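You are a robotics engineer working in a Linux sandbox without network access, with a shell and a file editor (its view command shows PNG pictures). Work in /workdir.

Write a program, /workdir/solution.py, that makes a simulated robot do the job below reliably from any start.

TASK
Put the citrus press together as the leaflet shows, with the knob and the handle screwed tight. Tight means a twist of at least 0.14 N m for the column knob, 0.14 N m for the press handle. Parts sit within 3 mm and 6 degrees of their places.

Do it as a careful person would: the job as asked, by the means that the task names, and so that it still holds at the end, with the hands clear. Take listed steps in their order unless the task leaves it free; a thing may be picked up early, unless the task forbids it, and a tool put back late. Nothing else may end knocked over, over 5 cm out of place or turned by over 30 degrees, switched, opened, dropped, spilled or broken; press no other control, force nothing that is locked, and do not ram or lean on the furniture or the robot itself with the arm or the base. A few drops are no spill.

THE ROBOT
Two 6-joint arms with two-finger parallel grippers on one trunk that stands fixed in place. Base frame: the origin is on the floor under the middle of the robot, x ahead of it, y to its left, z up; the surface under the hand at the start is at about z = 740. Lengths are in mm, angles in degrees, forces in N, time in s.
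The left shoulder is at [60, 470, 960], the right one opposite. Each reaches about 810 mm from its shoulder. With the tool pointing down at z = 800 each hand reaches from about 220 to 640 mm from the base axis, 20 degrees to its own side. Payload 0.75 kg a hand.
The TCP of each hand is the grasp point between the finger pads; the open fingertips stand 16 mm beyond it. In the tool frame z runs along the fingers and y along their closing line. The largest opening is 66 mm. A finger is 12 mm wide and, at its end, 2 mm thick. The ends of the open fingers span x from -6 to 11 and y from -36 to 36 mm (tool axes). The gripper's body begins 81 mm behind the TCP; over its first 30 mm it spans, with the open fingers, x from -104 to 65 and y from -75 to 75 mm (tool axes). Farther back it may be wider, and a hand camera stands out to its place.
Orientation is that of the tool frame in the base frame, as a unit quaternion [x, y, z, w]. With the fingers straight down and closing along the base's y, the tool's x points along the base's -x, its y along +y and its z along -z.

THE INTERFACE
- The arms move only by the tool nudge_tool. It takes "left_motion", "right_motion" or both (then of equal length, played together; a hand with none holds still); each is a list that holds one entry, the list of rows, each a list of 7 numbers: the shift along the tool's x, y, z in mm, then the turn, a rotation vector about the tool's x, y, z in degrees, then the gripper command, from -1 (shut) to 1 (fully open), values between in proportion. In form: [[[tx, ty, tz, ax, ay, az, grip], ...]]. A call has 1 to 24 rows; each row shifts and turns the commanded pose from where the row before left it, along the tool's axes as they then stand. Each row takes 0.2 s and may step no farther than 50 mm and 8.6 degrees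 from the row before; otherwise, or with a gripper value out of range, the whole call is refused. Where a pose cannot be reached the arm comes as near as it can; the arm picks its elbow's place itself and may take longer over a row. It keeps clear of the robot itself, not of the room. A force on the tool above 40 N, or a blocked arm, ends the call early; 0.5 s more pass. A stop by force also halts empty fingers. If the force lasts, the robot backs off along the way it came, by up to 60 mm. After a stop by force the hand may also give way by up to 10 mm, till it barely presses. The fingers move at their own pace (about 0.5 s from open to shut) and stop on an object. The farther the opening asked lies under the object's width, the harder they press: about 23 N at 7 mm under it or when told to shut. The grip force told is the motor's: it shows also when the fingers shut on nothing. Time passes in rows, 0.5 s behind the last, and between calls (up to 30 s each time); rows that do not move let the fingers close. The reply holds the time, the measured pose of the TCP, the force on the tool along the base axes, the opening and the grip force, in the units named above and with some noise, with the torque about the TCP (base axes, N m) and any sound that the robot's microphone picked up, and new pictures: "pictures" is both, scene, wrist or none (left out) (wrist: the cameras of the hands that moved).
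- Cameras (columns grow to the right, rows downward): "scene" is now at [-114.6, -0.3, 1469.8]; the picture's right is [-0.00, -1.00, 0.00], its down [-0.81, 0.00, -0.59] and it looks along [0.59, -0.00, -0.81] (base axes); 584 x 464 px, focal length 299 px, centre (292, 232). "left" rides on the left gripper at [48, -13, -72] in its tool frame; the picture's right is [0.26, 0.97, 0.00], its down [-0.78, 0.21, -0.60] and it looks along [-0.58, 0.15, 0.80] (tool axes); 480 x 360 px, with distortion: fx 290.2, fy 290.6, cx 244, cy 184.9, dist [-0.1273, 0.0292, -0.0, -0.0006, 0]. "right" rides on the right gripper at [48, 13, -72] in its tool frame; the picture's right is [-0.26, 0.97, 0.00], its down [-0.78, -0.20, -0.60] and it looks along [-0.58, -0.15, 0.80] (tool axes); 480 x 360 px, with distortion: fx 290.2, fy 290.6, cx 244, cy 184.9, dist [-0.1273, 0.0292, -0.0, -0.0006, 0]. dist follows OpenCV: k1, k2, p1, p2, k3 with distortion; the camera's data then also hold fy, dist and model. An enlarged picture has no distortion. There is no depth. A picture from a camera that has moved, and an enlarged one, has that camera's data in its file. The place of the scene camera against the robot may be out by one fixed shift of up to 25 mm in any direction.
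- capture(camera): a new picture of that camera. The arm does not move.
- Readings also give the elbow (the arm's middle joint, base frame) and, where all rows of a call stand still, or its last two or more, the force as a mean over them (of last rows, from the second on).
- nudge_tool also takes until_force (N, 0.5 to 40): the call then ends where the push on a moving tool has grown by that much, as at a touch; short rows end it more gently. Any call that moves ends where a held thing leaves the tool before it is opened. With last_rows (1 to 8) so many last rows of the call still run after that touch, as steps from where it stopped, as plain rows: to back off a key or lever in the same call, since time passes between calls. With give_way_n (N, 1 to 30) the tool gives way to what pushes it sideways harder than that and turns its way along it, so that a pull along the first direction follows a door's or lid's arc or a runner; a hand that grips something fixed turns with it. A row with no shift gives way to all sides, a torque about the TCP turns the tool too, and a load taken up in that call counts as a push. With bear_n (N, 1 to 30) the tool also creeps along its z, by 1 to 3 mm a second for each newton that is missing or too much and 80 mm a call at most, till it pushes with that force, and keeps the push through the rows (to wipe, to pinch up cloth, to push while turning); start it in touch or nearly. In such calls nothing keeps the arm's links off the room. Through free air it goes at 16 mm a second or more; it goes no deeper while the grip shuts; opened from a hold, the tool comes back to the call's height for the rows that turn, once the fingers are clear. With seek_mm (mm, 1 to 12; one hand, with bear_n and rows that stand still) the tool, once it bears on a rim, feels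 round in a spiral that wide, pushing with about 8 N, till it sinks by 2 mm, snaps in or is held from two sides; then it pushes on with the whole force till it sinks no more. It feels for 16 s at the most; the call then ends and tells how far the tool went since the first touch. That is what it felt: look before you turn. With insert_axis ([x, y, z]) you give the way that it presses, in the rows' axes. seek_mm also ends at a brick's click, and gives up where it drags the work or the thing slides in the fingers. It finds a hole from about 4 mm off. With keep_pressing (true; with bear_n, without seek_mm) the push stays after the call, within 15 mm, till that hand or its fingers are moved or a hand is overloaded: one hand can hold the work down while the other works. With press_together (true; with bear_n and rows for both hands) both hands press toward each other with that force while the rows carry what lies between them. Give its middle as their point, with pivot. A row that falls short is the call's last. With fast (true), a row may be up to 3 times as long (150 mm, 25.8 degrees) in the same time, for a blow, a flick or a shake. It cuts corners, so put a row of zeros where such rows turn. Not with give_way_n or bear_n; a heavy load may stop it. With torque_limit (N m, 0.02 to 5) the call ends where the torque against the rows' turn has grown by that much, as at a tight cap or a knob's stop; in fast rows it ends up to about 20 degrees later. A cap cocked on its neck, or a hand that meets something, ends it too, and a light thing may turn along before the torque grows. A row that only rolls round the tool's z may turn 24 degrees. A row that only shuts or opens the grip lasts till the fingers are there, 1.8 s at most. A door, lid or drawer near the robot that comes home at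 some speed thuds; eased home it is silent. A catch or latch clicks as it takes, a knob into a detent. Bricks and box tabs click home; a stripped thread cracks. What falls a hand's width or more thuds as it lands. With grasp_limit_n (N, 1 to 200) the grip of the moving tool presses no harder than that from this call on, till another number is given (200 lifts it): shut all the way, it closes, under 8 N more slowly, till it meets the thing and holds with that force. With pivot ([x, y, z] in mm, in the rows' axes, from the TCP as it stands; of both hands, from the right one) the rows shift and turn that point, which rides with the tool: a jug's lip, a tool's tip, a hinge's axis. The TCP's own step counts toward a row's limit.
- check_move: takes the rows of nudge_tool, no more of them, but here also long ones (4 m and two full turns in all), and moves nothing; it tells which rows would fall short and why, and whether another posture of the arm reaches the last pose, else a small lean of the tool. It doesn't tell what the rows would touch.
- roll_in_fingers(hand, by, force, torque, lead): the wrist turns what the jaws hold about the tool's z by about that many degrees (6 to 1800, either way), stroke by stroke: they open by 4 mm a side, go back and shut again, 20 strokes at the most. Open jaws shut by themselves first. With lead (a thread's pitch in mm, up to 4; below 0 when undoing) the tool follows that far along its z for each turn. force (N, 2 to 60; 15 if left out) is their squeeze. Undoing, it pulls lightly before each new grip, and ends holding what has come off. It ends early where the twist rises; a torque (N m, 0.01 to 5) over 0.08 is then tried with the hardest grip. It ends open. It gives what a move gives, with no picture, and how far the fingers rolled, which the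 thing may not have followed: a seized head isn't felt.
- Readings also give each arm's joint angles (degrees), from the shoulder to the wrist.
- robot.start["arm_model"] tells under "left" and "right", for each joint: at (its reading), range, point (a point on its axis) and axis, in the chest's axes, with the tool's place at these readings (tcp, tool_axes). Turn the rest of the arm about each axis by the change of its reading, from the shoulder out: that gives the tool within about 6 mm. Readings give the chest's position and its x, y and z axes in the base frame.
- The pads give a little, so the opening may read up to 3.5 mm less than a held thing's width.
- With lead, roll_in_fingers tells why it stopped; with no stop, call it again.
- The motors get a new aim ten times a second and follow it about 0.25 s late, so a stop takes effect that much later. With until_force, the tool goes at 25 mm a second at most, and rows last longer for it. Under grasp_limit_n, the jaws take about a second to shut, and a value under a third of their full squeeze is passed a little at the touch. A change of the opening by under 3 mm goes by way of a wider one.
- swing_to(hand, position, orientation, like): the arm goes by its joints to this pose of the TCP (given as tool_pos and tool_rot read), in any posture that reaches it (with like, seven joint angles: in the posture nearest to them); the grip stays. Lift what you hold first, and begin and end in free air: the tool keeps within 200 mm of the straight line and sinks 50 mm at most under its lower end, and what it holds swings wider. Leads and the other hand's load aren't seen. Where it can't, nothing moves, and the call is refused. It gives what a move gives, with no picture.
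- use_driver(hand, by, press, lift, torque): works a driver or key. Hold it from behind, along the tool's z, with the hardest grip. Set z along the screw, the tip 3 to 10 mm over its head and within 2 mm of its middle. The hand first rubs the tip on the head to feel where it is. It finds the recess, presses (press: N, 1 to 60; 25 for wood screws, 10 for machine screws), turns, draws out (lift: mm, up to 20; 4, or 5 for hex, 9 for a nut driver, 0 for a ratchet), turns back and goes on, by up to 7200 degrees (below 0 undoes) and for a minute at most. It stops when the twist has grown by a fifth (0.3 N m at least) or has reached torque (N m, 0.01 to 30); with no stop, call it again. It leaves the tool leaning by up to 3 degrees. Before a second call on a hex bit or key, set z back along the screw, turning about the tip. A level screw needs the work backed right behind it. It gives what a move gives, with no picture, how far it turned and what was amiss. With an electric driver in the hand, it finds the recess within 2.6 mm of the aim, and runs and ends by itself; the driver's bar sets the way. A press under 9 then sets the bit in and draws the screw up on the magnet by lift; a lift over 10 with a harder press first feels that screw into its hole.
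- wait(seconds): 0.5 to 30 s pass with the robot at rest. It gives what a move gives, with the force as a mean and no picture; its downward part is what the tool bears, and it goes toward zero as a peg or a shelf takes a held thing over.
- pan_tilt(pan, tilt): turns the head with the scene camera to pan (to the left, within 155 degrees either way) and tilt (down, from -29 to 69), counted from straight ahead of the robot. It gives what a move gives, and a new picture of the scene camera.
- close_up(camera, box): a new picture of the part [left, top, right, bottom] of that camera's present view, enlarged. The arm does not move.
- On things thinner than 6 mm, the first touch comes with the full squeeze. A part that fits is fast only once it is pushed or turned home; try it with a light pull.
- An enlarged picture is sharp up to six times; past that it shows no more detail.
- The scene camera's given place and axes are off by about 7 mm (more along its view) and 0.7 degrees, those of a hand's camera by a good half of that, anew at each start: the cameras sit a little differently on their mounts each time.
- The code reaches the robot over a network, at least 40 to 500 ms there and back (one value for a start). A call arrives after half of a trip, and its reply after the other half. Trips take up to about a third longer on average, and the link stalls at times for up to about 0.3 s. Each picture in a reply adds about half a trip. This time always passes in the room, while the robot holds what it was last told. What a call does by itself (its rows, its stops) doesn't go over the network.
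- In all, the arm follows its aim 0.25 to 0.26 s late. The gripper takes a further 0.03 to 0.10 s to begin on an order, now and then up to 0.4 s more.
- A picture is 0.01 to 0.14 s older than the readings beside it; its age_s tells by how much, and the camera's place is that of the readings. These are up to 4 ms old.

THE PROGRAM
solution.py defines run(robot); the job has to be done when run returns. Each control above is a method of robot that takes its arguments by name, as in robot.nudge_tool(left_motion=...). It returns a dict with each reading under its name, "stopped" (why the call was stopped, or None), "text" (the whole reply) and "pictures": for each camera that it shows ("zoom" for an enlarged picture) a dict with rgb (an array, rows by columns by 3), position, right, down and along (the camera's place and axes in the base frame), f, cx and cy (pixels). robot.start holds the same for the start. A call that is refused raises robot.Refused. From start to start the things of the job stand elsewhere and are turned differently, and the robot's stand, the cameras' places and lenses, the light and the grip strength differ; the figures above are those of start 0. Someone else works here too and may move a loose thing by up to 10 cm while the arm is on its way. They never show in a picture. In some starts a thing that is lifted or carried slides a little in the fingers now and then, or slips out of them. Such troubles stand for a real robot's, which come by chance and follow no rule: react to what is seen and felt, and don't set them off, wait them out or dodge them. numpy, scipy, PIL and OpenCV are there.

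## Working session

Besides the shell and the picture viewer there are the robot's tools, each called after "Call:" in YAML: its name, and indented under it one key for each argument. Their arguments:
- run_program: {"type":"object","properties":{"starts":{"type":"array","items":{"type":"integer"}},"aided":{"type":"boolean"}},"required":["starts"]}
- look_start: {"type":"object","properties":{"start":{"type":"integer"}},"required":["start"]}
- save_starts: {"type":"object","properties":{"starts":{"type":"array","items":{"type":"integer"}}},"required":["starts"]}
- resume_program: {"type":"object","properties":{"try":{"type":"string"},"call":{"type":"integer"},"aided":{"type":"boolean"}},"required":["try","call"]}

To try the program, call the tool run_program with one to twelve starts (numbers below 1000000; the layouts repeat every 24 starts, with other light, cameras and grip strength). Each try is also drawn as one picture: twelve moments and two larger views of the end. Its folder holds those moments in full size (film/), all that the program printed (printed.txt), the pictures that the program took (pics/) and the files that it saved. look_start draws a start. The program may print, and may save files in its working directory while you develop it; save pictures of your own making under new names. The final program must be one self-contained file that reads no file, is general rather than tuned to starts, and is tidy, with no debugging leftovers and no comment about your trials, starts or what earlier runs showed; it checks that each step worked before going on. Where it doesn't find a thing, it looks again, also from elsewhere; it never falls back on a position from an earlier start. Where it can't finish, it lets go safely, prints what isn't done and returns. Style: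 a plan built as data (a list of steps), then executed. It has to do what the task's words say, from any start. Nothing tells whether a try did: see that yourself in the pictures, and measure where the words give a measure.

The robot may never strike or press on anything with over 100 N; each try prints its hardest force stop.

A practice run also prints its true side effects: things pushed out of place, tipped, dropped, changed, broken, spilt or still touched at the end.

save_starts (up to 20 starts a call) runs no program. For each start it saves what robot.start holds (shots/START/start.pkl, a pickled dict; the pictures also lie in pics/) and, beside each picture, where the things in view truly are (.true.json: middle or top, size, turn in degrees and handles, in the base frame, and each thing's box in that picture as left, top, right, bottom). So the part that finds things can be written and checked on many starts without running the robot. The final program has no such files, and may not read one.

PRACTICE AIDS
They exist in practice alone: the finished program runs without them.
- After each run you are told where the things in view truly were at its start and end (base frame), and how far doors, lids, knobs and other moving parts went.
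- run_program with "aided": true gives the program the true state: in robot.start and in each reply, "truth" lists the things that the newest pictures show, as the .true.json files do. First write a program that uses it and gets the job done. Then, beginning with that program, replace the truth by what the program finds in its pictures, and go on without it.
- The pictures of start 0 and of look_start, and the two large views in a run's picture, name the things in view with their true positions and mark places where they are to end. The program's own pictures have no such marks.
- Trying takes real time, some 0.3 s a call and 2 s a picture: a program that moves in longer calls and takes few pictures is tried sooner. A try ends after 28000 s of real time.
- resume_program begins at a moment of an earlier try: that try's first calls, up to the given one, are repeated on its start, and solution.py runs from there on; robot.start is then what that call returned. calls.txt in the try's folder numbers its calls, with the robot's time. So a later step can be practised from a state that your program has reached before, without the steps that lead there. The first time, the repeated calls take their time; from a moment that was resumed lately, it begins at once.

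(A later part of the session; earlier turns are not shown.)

View /workdir/tmp/a.png

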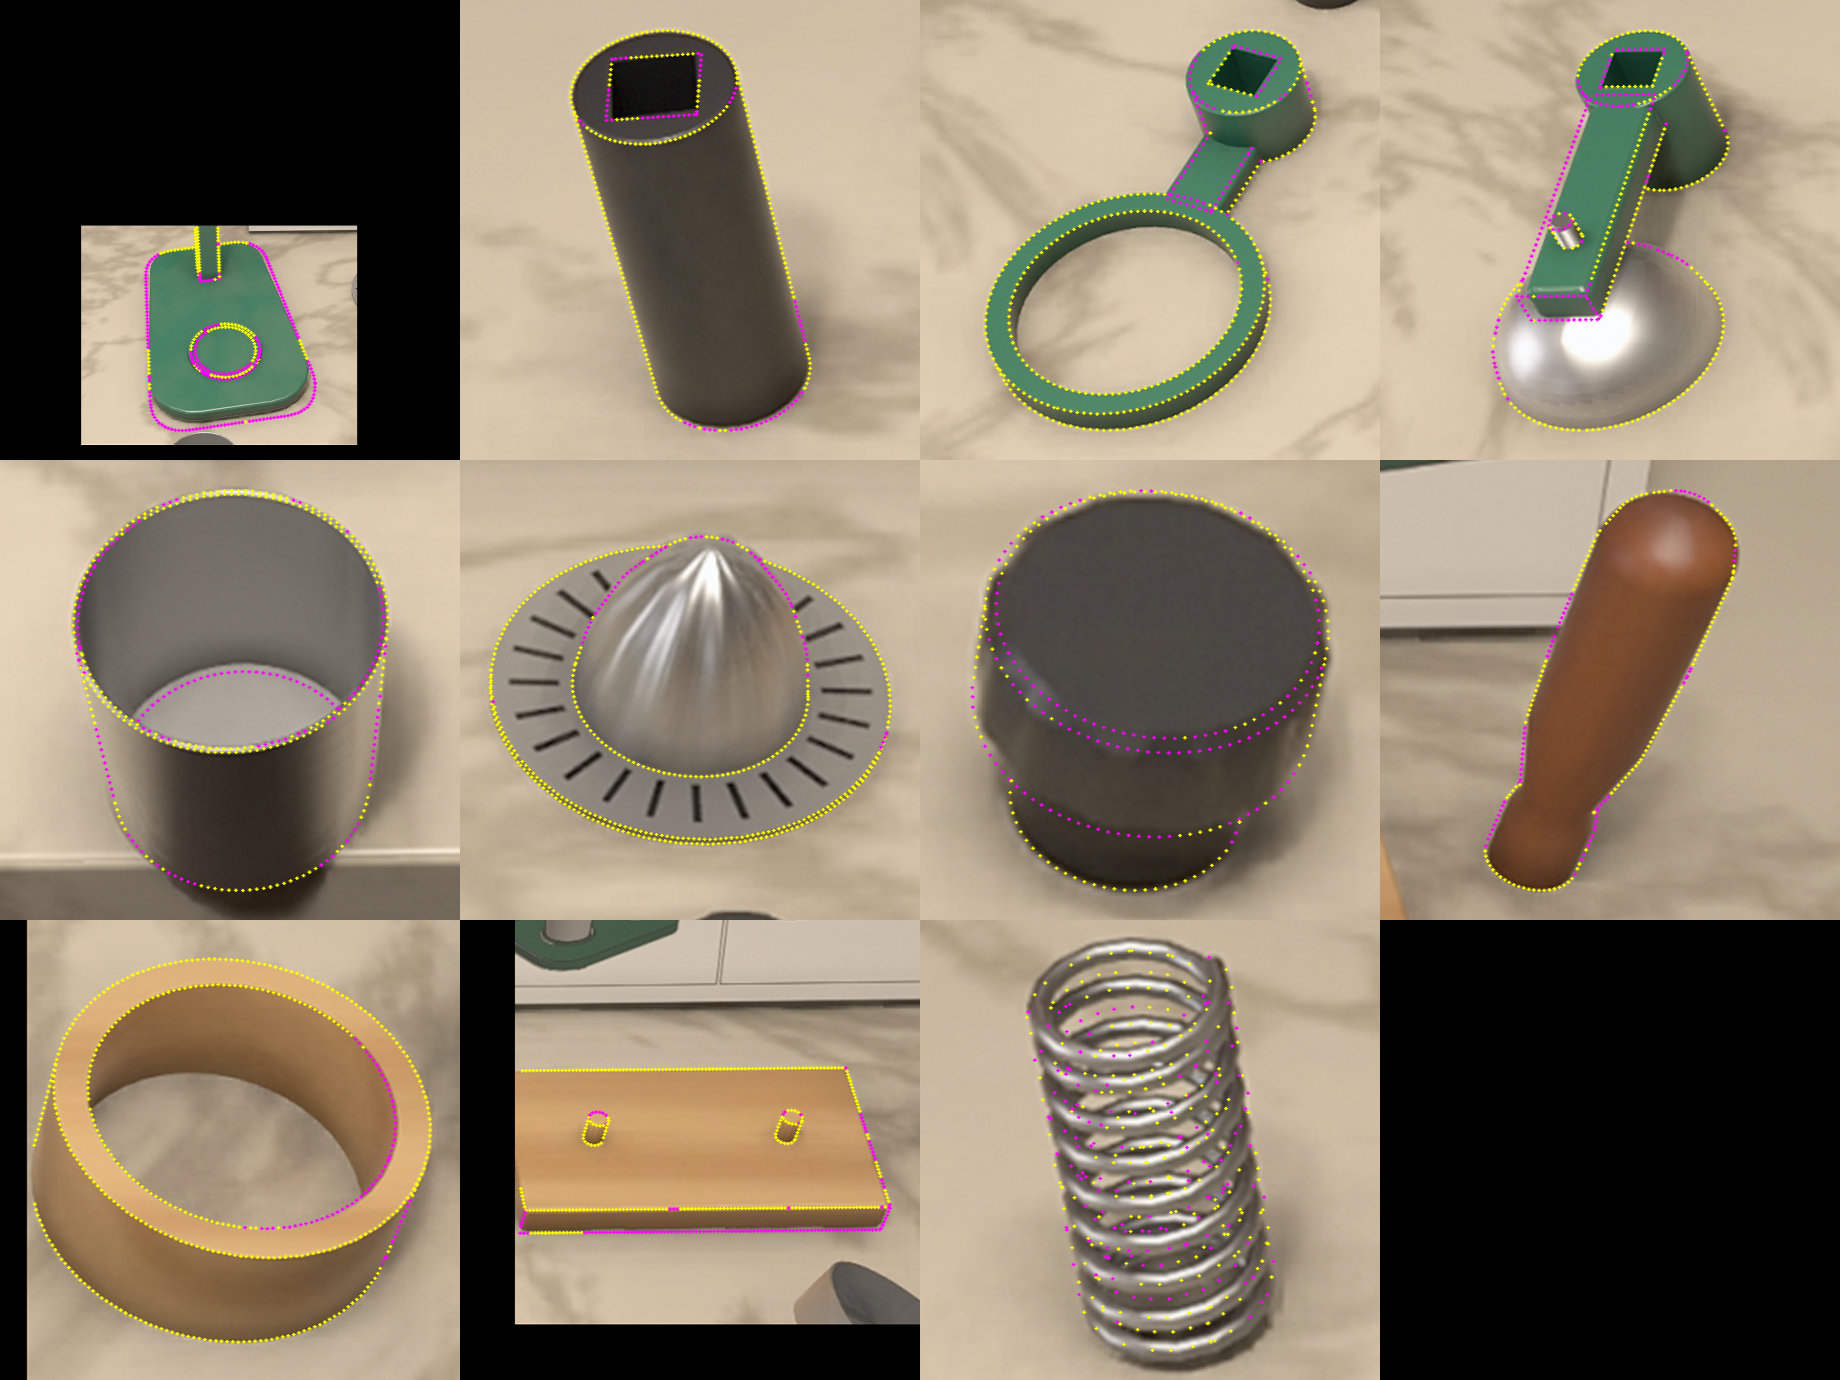

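```bash
cd /workdir && ls && cat build.sh && wc -l src/*.py dev/*.py && cat src/00_head.py src/10_chain.py
```

```text
build.sh
dev
pics
runs
shots
solution.py
src
start0
tmp
tools_mont.py
#!/bin/bash
# usage: build.sh [experiment file]   -> solution.py ; always refreshes dev/lib.py
cd /workdir; cat src/*.py > dev/lib.py
if [ -n "$1" ]; then cat dev/lib.py dev/devtools.py "$1" > solution.py; else cp dev/lib.py solution.py; fi
   91 src/00_head.py
   65 src/10_chain.py
  208 src/20_view.py
  121 src/30_shape.py
   82 src/40_fit.py
   41 dev/ba0.py
    0 dev/devtools.py
   42 dev/exp1.py
   14 dev/exp2.py
   27 dev/exp3.py
   26 dev/expbase.py
   46 dev/fit0.py
   39 dev/geo.py
   44 dev/kin0.py
  567 dev/lib.py
   30 dev/load.py
   43 dev/obs0.py
  101 dev/reg0.py
   15 dev/vis.py
 1602 total
"""Put the citrus press together as its leaflet shows.

The program first calibrates cameras and arms against the veins of the table top. It finds
the parts by fitting their shapes to pictures, plans a grip for each, carries it to its place,
guides it home and checks by eye that it sits there. Lengths are in mm, angles in degrees.
"""
import itertools
from dataclasses import dataclass, field
from functools import cached_property

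import cv2
import numpy as np
from scipy.optimize import least_squares
from scipy.spatial import ConvexHull
from scipy.spatial.transform import Rotation

SIDES = ("left", "right")


class Trouble(Exception):
    """Something did not go as planned."""


# ---------------------------------------------------------------- geometry

def unit(v):
    return v / np.maximum(np.linalg.norm(v, axis=-1, keepdims=True), 1e-12)


def shift(x=0.0, y=0.0, z=0.0):
    """Pose (4 x 4) of a pure shift; arrays give a stack of poses."""
    x, y, z = np.broadcast_arrays(x, y, z)
    T = np.tile(np.eye(4), x.shape + (1, 1))
    T[..., :3, 3] = np.stack([x, y, z], -1)
    return T


def about(axis, angle):
    """Pose of a turn about axis "x", "y" or "z"; an array gives a stack of poses."""
    a = np.radians(angle)
    i, j = {"x": (1, 2), "y": (2, 0), "z": (0, 1)}[axis]
    T = np.tile(np.eye(4), np.shape(a) + (1, 1))
    T[..., i, i] = T[..., j, j] = np.cos(a)
    T[..., j, i] = np.sin(a)
    T[..., i, j] = -np.sin(a)
    return T


def from_twist(d):
    """Pose from six numbers: a shift and a rotation vector."""
    T = shift(*d[:3])
    T[:3, :3] = cv2.Rodrigues(np.radians(np.asarray(d[3:], float)))[0]
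    return T


def to_twist(T):
    turn = Rotation.from_matrix(T[..., :3, :3]).as_rotvec(degrees=True)
    return np.concatenate([T[..., :3, 3], turn], -1)


def from_axes(axes, position):
    T = shift(*position)
    u, _, v = np.linalg.svd(np.transpose(axes))
    T[:3, :3] = u @ v
    return T


def inverse(T):
    return np.linalg.inv(T)


def move(T, points):
    """The points carried by a pose, or by each of a stack of poses."""
    points = np.asarray(points, float)
    if points.ndim == 1:
        return T[..., :3, :3] @ points + T[..., :3, 3]
    return points @ np.swapaxes(T[..., :3, :3], -1, -2) + T[..., None, :3, 3]


def heading(T):
    return np.degrees(np.arctan2(T[..., 1, 0], T[..., 0, 0]))


def angle_between(a, b):
    return np.degrees(np.arccos(np.clip((unit(a) * unit(b)).sum(-1), -1, 1)))


def wrap(angle, period=360.0):
    return (angle + period / 2) % period - period / 2


# ---------------------------------------------------------------- kinematics

JOINTS = [0, 1, 3, 4, 5, 6]     # the third of the seven angles in a reading is no joint


class Chain:
    """Waist, shoulder, elbow and a three-joint wrist, measured off the robot's arm model."""

    def __init__(self, model, chest):
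        points = np.array(model["point"])
        self.limits = np.array(model["range"])[JOINTS]
        self.shoulder = points[1] + np.round(chest)
        self.sign = np.sign(model["axis"][0][2])
        upper = points[3] - points[1]
        self.upper = np.linalg.norm(upper)
        self.bend = angle_between(upper, np.array([0, 0, 1.0])) * np.sign(upper[0]) - model["at"][1]
        self.fore = np.linalg.norm(points[5] - points[3])
        self.hand = np.linalg.norm(model["tcp"] - points[5])

    def frames(self, q):
        """Poses of the elbow, the wrist and the tool."""
        q = np.moveaxis(np.asarray(q, float), -1, 0)
        elbow = (shift(*self.shoulder) @ about("z", self.sign * q[0]) @ about("y", q[1] + self.bend)
                 @ shift(z=self.upper) @ about("y", q[2] - self.bend - 90))
        wrist = elbow @ shift(self.fore) @ about("x", self.sign * q[3])
        tool = (wrist @ about("y", q[4]) @ about("x", self.sign * q[5])
                @ shift(self.hand) @ about("y", 90))
        return elbow, wrist, tool

    def tool(self, q):
        return self.frames(q)[2]

    def postures(self, T):
        """Joint angles for both turns of the wrist (last but one axis); NaN beyond reach."""
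        wrist = T[..., :3, 3] - self.hand * T[..., :3, 2] - self.shoulder
        d = np.linalg.norm(wrist, axis=-1)
        a, b = self.upper, self.fore
        with np.errstate(invalid="ignore"):
            at_shoulder = np.degrees(np.arccos((a * a + d * d - b * b) / (2 * a * d)))
            at_wrist = np.degrees(np.arccos((b * b + d * d - a * a) / (2 * b * d)))
        azimuth = np.degrees(np.arctan2(wrist[..., 1], wrist[..., 0]))
        rise = np.degrees(np.arcsin(wrist[..., 2] / d))
        shoulder = 90 - rise - at_shoulder - self.bend
        pitch = at_wrist - rise
        M = about("y", -pitch) @ about("z", -azimuth) @ T @ about("y", -90)
        found = []
        for s in (1, -1):
            hand = np.degrees([self.sign * np.arctan2(s * M[..., 1, 0], -s * M[..., 2, 0]),
                               s * np.arccos(np.clip(M[..., 0, 0], -1, 1)),
                               self.sign * np.arctan2(s * M[..., 0, 1], s * M[..., 0, 2])])
            found.append(np.stack([self.sign * azimuth, shoulder, pitch - shoulder + 90, *hand], -1))
        return np.stack(found, -2)

    def solve(self, T, near):
        """The posture for this tool pose that lies nearest to the given one."""
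        near = np.asarray(near, float)[..., None, :]
        q = near + wrap(self.postures(T) - near)
        pick = np.nan_to_num(np.abs(q - near).sum(-1)).argmin(-1)
        return np.take_along_axis(q, pick[..., None, None], -2)[..., 0, :]

    def jacobian(self, q):
        """Shift and turn of the tool, in its own axes, for each degree of each joint."""
        return to_twist(inverse(self.tool(q)) @ self.tool(q + 0.01 * np.eye(6))).T / 0.01
```

```bash
cd /workdir && cat src/20_view.py src/30_shape.py src/40_fit.py
```

```text
# ---------------------------------------------------------------- pictures

class View:
    """One picture with its lens and the pose of its camera."""

    def __init__(self, picture):
        self.rgb = picture["rgb"]
        self.size = np.array(self.rgb.shape[1::-1])
        self.told = from_axes([picture[k] for k in ("right", "down", "along")], picture["position"])
        self.pose = self.told
        self.focal = np.array([picture["f"], picture.get("fy", picture["f"])])
        self.centre = np.array([picture["cx"], picture["cy"]]) - 0.5
        self.dist = np.array(picture.get("dist", np.zeros(5)), float)
        self.side = None        # the hand that carries the camera, if any
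        self.hands = {}         # side -> (joint readings, finger gap) when it was taken

    @property
    def eye(self):
        return self.pose[:3, 3]

    @cached_property
    def slopes(self):
        """Slopes of the root brightness to the right and downward, for each colour."""
        root = blur(np.sqrt(self.rgb + 4.0), 0.7)
        return [cv2.Sobel(root, -1, *order, scale=1 / 8) for order in ((1, 0), (0, 1))]

    def pixels(self, local):
        """Pixels of points given in the camera's own axes."""
        p = local[..., :2] / np.maximum(local[..., 2:], 1e-3)
        if self.dist.any():
            k1, k2, p1, p2, _ = self.dist
            r2 = np.minimum((p * p).sum(-1, keepdims=True), 2.0)
            xy = p.prod(-1, keepdims=True)
            p = p * (1 + k1 * r2 + k2 * r2 * r2) + 2 * xy * [p1, p2] + (r2 + 2 * p * p) * [p2, p1]
        return p * self.focal + self.centre

    def project(self, points):
        return self.pixels((np.asarray(points, float) - self.eye) @ self.pose[:3, :3])

    def inside(self, pixels, border=2):
        return ((pixels >= border) & (pixels < self.size - 1 - border)).all(-1)

    def sample(self, image, pixels):
        pixels = np.asarray(pixels, np.float32)
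        return cv2.remap(image, pixels[..., 0], pixels[..., 1], cv2.INTER_LINEAR,
                         borderMode=cv2.BORDER_REPLICATE)

    def on_level(self, pixel, z):
        """The point at height z that an undistorted picture shows at this pixel."""
        return meet_level(self.pose, np.append((pixel - self.centre) / self.focal, 1), z)


def meet_level(camera, rays, z):
    """Where rays, given in a camera's axes, meet the level z."""
    d = rays @ camera[:3, :3].T
    return camera[:3, 3] + d * (z - camera[2, 3]) / d[..., 2:]


def log_colour(rgb):
    return np.log(rgb.astype(np.float32) + 6)


def chroma(colour):
    return colour[..., :2] - colour[..., 1:]


def blur(image, sigma):
    return cv2.GaussianBlur(np.asarray(image, np.float32), (0, 0), sigma)


# ---------------------------------------------------------------- calibration

WORK_AREA = ((190, 790), (-600, 690))       # x and y range that the arms can serve


class TableMap:
    """The veins of the table top as the scene camera sees them, laid out flat."""

    def __init__(self, views, level, step):
        self.step, self.level, self.camera = step, level, views[0].pose
        x, y = np.meshgrid(*[np.arange(*span, step) for span in WORK_AREA], indexing="ij")
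        self.grid = np.stack([x, y, np.full_like(x, level, dtype=float)], -1)
        colour, seen = np.zeros(self.grid.shape, np.float32), np.zeros(x.shape, bool)
        for view in views:
            flat, shown = self.flatten(view)
            both = shown & seen
            if both.any():
                flat += np.median(colour[both] - flat[both], axis=0)
            colour[shown & ~seen] = flat[shown & ~seen]
            seen |= shown
        self.veins, self.bare = self.find_veins(colour, seen, seen)

    def flatten(self, view):
        local = (self.grid - view.eye) @ view.pose[:3, :3]
        pixels = view.pixels(local)
        shown = view.inside(pixels) & (local[..., 2] > 30)
        if view.side:
            shown &= np.linalg.norm(local, axis=-1) < min(600, 3.5 * (view.eye[2] - self.level))
        return view.sample(blur(log_colour(view.rgb), self.step / 3), pixels), shown

    def find_veins(self, colour, shown, likely):
        """Fine contrast of the cells that have the table's colour, and which cells those are."""
        light = colour.mean(-1)
        top = colour[likely & (light >= np.percentile(light[likely], 55))]
        top = np.median(top, axis=0)
        bare = shown & (np.abs(chroma(colour - top)).max(-1) < 0.12) & (light > top.mean() - 0.6)
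        bare = cv2.erode(bare.astype(np.uint8), np.ones((int(8 / self.step),) * 2)).astype(np.float32)
        fine, broad = (blur(light * bare, s / self.step) / (blur(bare, s / self.step) + 1e-6)
                       for s in (self.step, 7.5))
        return np.clip((fine - broad) * bare, -0.08, 0.08), bare

    def match(self, view, patch, search, tolerance):
        """Rays of a hand picture and of the scene camera to the same veins, with their weights."""
        colour, shown = self.flatten(view)
        likely = shown & (self.bare > 0)
        if likely.sum() < 400:
            return None
        veins, bare = self.find_veins(colour, shown, likely)
        half, reach = int(patch / 2 / self.step), int(search / self.step)
        atlas = np.pad(self.veins, reach)
        found = []
        for i, j in itertools.product(*[range(half, n - half, half) for n in bare.shape]):
            cut = np.s_[i - half:i + half + 1, j - half:j + half + 1]
            if not bare[i, j] or bare[cut].mean() < 0.6 or veins[cut].std() < 0.004:
                continue
            near = atlas[i - half:i + half + 2 * reach + 1, j - half:j + half + 2 * reach + 1]
            power = cv2.matchTemplate(near * near, bare[cut], cv2.TM_CCORR).clip(0) + 1e-3
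            like = cv2.matchTemplate(near, veins[cut], cv2.TM_CCORR) / np.sqrt(power * (veins[cut] ** 2).sum())
            a, b = np.unravel_index(like.argmax(), like.shape)
            if like[a, b] < 0.6 or min(a, b) == 0 or max(a, b) == 2 * reach:
                continue
            w = like[a - 1:a + 2, b - 1:b + 2]
            mixed = (w[0, 2] + w[2, 0] - w[0, 0] - w[2, 2]) / 4
            sharp = np.array([[2 * w[1, 1] - w[0, 1] - w[2, 1], mixed], [mixed, 2 * w[1, 1] - w[1, 0] - w[1, 2]]])
            if np.linalg.eigvalsh(sharp)[0] > 0.01:
                peak = np.linalg.solve(sharp, [w[2, 1] - w[0, 1], w[1, 2] - w[1, 0]]) / 2 + [a, b] - reach
                weight = np.linalg.cholesky(sharp / (1.1 - like[a, b])).T / self.step
                found.append((self.grid[i, j], self.grid[i, j] + [*peak * self.step, 0], weight))
        if len(found) < 10:
            return None
        here, there, weight = map(np.array, zip(*found))
        _, agree = cv2.findHomography(here[:, :2], there[:, :2], cv2.RANSAC, tolerance)
        agree = agree.ravel() > 0
        if agree.sum() < 10:
            return None
        return move(inverse(view.pose), here[agree]), move(inverse(self.camera), there[agree]), weight[agree]


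class Calibration:
    """Errors of the scene camera's pose, the table's height, the joint readings and the hand cameras' mounts."""

    SPREAD = np.array([20] * 3 + [1] * 3 + [2] + 2 * ([2.5] * 6 + [3.5] * 3 + [0.4] * 3))

    def __init__(self, start, level):
        self.chains, self.mounts = {}, {}
        for side in SIDES:
            model = start["arm_model"][side]
            self.chains[side] = Chain(model, start["chest position"])
            tool = from_axes(model["tool_axes"], model["tcp"] + np.round(start["chest position"]))
            self.mounts[side] = inverse(tool) @ View(start["pictures"][side]).told
        self.nominal_level = level
        self.errors = np.zeros(len(self.SPREAD))

    @property
    def level(self):
        return self.nominal_level + self.errors[6]

    def offsets(self, side):
        """What the joints truly stand at, less their readings."""
        return self.errors[7 + 12 * SIDES.index(side):][:6]

    def mount(self, side):
        return self.mounts[side] @ from_twist(self.errors[13 + 12 * SIDES.index(side):][:6])

    def tool(self, side, reading):
        return self.chains[side].tool(reading + self.offsets(side))

    def camera(self, view):
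        if view.side is None:
            return view.told @ from_twist(self.errors[:6])
        return self.tool(view.side, view.hands[view.side][0]) @ self.mount(view.side)

    def adjust(self, scene, looks):
        """Make the hand pictures agree with the scene pictures on where the veins lie."""
        for step, patch, search, tolerance in ((3, 66, 75, 7), (1.5, 42, 12, 3), (1.5, 36, 5, 1.5)):
            for view in scene + looks:
                view.pose = self.camera(view)
            table = TableMap(scene, self.level, step)
            pairs = [(view, table.match(view, patch, search, tolerance)) for view in looks]
            pairs = [(view, rays) for view, rays in pairs if rays]

            def gaps(view, rays):
                here = meet_level(self.camera(view), rays[0], self.level)
                there = meet_level(self.camera(scene[0]), rays[1], self.level)
                return np.einsum("nij,nj->ni", rays[2], (here - there)[:, :2])

            def residuals(errors):
                self.errors = errors
                return np.concatenate([gaps(*pair).ravel() for pair in pairs] + [0.5 * errors / self.SPREAD])

            for loss, scale in (("soft_l1", 0.5), ("cauchy", 0.25)):
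                self.errors = least_squares(residuals, self.errors, loss=loss, f_scale=scale, max_nfev=25).x
        for view in scene + looks:
            view.pose = self.camera(view)
        good = [view.side for view, rays in pairs if np.median(np.abs(gaps(view, rays))) < 0.3]
        return {side: good.count(side) for side in SIDES}


# ---------------------------------------------------------------- shapes

def lathe(profile, x=0.0, sides=40):
    """A solid of revolution as a stack of rings; the profile lists (radius, height)."""
    a = np.linspace(0, 2 * np.pi, sides, endpoint=False)
    return np.array([np.c_[x + r * np.cos(a), r * np.sin(a), np.full(sides, z)] for r, z in profile])


def loft(*sections):
    """A solid through rectangles (x0, x1, y0, y1, z), listed with rising z."""
    rings = [[(x0, y0, z), (x1, y0, z), (x1, y1, z), (x0, y1, z)] for x0, x1, y0, y1, z in sections]
    return capped(np.array(rings, float))


def box(x, y, z):
    return loft((*x, *y, z[0]), (*x, *y, z[1]))


def capped(rings):
    ends = np.broadcast_to(rings[[0, -1]].mean(1, keepdims=True), (2,) + rings.shape[1:])
    return np.concatenate([ends[:1], rings, ends[1:]])


def slab(corners, radius, layers):
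    """A plate with round corners; layers lists (inset, height)."""
    corners = np.array(corners, float)
    side = np.diff(corners, axis=0, append=corners[:1])
    out = np.arctan2(-side[:, 0], side[:, 1])
    arcs = [(c, a + t * ((b - a) % (2 * np.pi))) for c, a, b in zip(corners, np.roll(out, 1), out)
            for t in np.linspace(0, 1, 6)]
    return capped(np.array([[(*(c + (radius - inset) * np.array([np.cos(a), np.sin(a)])), z) for c, a in arcs]
                            for inset, z in layers]))


def coil(radius, wire, course):
    """A wound wire; course lists (turns, height) along it."""
    turns = np.arange(0, course[-1][0] + 1e-6, 1 / 16)
    a, b = 2 * np.pi * turns[:, None], np.linspace(0, 2 * np.pi, 12, endpoint=False)
    r = radius + wire * np.cos(b)
    z = np.interp(turns, *np.transpose(course))[:, None] - wire * np.sin(b)
    return capped(np.stack([r * np.cos(a), r * np.sin(a), z], -1))


class Mesh:
    """Faces and edges of a union of solids, each given as a stack of rings."""

    def __init__(self, solids):
        faces, ends, normals, source = [], [], [], []
        for index, rings in enumerate(solids):
            a, d = rings[:-1], rings[1:]
            b, c = np.roll(a, -1, 1), np.roll(d, -1, 1)
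            normal = unit(np.cross(c - a, d - b))
            faces += [np.stack(corners, -2).reshape(-1, 3, 3) for corners in ((a, b, c), (a, c, d))]
            for pair, beside in (((a[1:], b[1:]), (normal[:-1], normal[1:])),
                                 ((a, d), (normal, np.roll(normal, 1, 1)))):
                ends.append(np.stack(pair, -2).reshape(-1, 2, 3))
                normals.append(np.stack(beside, -2).reshape(-1, 2, 3))
                source += [index] * len(ends[-1])
        faces = np.concatenate(faces)
        normal = np.cross(faces[:, 1] - faces[:, 0], faces[:, 2] - faces[:, 0])
        real = np.linalg.norm(normal, axis=1) > 1e-6
        self.faces, self.face_normals = faces[real], normal[real]
        self.ends, self.normals, self.source = np.concatenate(ends), np.concatenate(normals), np.array(source)
        self.sharp = (self.normals[:, 0] * self.normals[:, 1]).sum(1) < np.cos(np.radians(38))
        corners = self.faces.reshape(-1, 3)
        self.middle = (corners.min(0) + corners.max(0)) / 2
        self.radius = np.linalg.norm(corners - self.middle, axis=1).max()
        self.hull = corners[ConvexHull(corners).vertices]

    def skin(self, spacing):
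        """Points spread over the surface and along its edges."""
        rng = np.random.default_rng(0)
        area = np.linalg.norm(self.face_normals, axis=1) / 2
        count = int(6 * area.sum() / spacing ** 2)
        spread = np.einsum("nk,nkj->nj", rng.dirichlet([0.7] * 3, count),
                           rng.choice(self.faces, count, p=area / area.sum()))
        points = np.concatenate([self.faces.reshape(-1, 3), spread])
        return points[np.unique(np.round(points / spacing), axis=0, return_index=True)[1]]

    def hides(self, eye, points, slack=1.0):
        """Which points lie behind the mesh, seen from the eye (all in the mesh's axes)."""
        rays = points - eye
        length = np.linalg.norm(rays, axis=1)
        hidden = np.zeros(len(points), bool)
        near = np.linalg.norm(np.cross(rays, self.middle - eye), axis=1) < self.radius * length
        front = ((eye - self.faces[:, 0]) * self.face_normals).sum(1) > 1e-3
        if near.any() and front.any():
            basis = np.linalg.inv(np.swapaxes(self.faces[front] - eye, 1, 2)).astype(np.float32)
            a, b, c = (basis[:, k] @ rays[near].T.astype(np.float32) for k in range(3))
            behind = a + b + c > 1 + slack / length[near]
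            hidden[near] = (behind & (np.minimum(np.minimum(a, b), c) > 0)).any(0)
        return hidden

    def contour(self, view, pose, count):
        """Points on the outline and the sharp edges that this view would show, with their directions."""
        eye = move(inverse(pose), view.eye)
        facing = np.einsum("nkj,nj->nk", self.normals, eye - self.ends[:, 0]) > 0
        outline = facing[:, 0] != facing[:, 1]
        index = np.flatnonzero(outline | (self.sharp & facing.all(1)))
        ends = move(inverse(view.pose) @ pose, self.ends[index])
        pixels = view.pixels(ends)
        length = np.linalg.norm(pixels[:, 1] - pixels[:, 0], axis=1) * (ends[..., 2] > 10).all(1)
        length *= (pixels.max(1) > 0).all(1) & (pixels.min(1) < view.size).all(1)
        run = np.concatenate([[0], np.cumsum(length)])
        marks = np.arange(1, run[-1], max(2.5, run[-1] / count))
        k = np.searchsorted(run, marks) - 1
        index, part = index[k], ((marks - run[k]) / length[k])[:, None]
        along = self.ends[index, 1] - self.ends[index, 0]
        points = self.ends[index, 0] + part * along
        shown = ~self.hides(eye, points + 0.05 * self.normals[index].sum(1))
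        return points[shown], unit(along[shown]), self.source[index[shown]], outline[index[shown]]

    def silhouette(self, view, pose):
        local = move(inverse(view.pose) @ pose, self.faces)
        front = ((move(inverse(pose), view.eye) - self.faces[:, 0]) * self.face_normals).sum(1) > 0
        mask = np.zeros(view.size[::-1], np.uint8)
        for face in np.round(view.pixels(local[front & (local[..., 2] > 10).all(1)]) * 8).astype(np.int32):
            cv2.fillConvexPoly(mask, face, 1, shift=3)
        return mask > 0


# ---------------------------------------------------------------- fitting shapes to pictures

class Edges:
    """A shape's contour points in one view, and the picture's edges found beside them."""

    def __init__(self, view, mesh, pose, screens, reach, count=400):
        points, along, source, outline = mesh.contour(view, pose, count)
        world = move(pose, points)
        pixels = view.project(world)
        shown = view.inside(pixels, 4)
        for screen, where in screens:
            back = inverse(where)
            shown[shown] = ~screen.hides(move(back, view.eye), move(back, world[shown]))
        self.view, self.total = view, len(points)
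        self.points, self.pixels = points[shown], pixels[shown]
        self.source, self.outline = source[shown], outline[shown]
        self.along = unit(view.project(move(pose, self.points + 0.1 * along[shown])) - self.pixels)
        self.across = self.along[:, ::-1] * [1, -1]
        self.steps = np.arange(-reach - 1.5, reach + 1.6, 0.5)
        self.strength = np.zeros((len(self.points), len(self.steps)))
        self.found = self.strength + self.steps
        if len(self.points):
            self.search()

    def search(self):
        line = self.pixels[:, None] + self.steps[:, None] * self.across[:, None]
        slope = [sum(self.view.sample(image, line + d * self.along[:, None]) for d in (-1, 0, 1)) / 3
                 for image in self.view.slopes]
        cross, beside = (np.linalg.norm(np.einsum("knsc,nk->nsc", slope, v), axis=-1)
                         for v in (self.across, self.along))
        before, after = np.roll(cross, 1, 1), np.roll(cross, -1, 1)
        peak = (cross > before) & (cross >= after) & (cross > 2 * beside) & self.view.inside(line)
        peak[:, [0, -1]] = False
        self.strength = peak * cross ** 2 / (cross ** 2 + EDGE_SLOPE ** 2)
        self.found += peak * 0.25 * (after - before) / np.maximum(2 * cross - before - after, 1e-6)

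    def offsets(self, local):
        """How far the points, given in the camera's axes, have come from where they were sampled."""
        return ((self.view.pixels(local) - self.pixels) * self.across).sum(-1)

    def pull(self, local, width):
        """Each point's distance to the edges near it, and the trust that this deserves."""
        gap = self.found - self.offsets(local)[:, None]
        vote = self.strength ** 2 * np.exp(-0.5 * (gap / width) ** 2)
        total = vote.sum(1)
        return (vote * gap).sum(1) / (total + 1e-9), total / (total + 0.15)

    def support(self, width=1.0):
        """For each point, how clearly the picture has an edge right there."""
        return (self.strength * np.exp(-0.5 * (self.found / width) ** 2)).max(1)


EDGE_SLOPE = 0.25       # change of root brightness per pixel that counts as half an edge


def fit_pose(mesh, pose, sights, spread, reaches=(8, 4, 2), anchor=None):
    """Refine a pose from edges.

    sights lists (view, frame, screens): the pose is counted in that frame, and the screens
    (mesh, pose) may hide the shape. spread (6 x 6) takes a unit error to the twist, in the
    shape's own axes, by which the pose may be off the anchor. Returns the pose and what
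    is then known of it, as a spread again.
    """
    anchor = pose if anchor is None else anchor
    prior = np.linalg.inv(spread @ spread.T)
    probes = np.array([from_twist(d) for d in 0.01 * np.eye(6)])
    for reach in reaches:
        found = [(Edges(view, mesh, frame @ pose, screens, reach), inverse(view.pose) @ frame)
                 for view, frame, screens in sights]
        for width in np.geomspace(0.7 * reach, max(0.6, 0.2 * reach), 5):
            known, drive = prior.copy(), -prior @ to_twist(inverse(anchor) @ pose)
            for edges, camera in found:
                local = move(camera @ pose, edges.points)
                gap, trust = edges.pull(local, width)
                slope = (edges.offsets(move(camera @ pose @ probes, edges.points)) - edges.offsets(local)) / 0.01
                weighted = slope * trust / (1 + 0.5 * width) ** 2
                known += weighted @ slope.T
                drive += weighted @ gap
            pose = pose @ from_twist(np.linalg.solve(known, drive))
    return pose, np.linalg.cholesky(np.linalg.inv(known))
```

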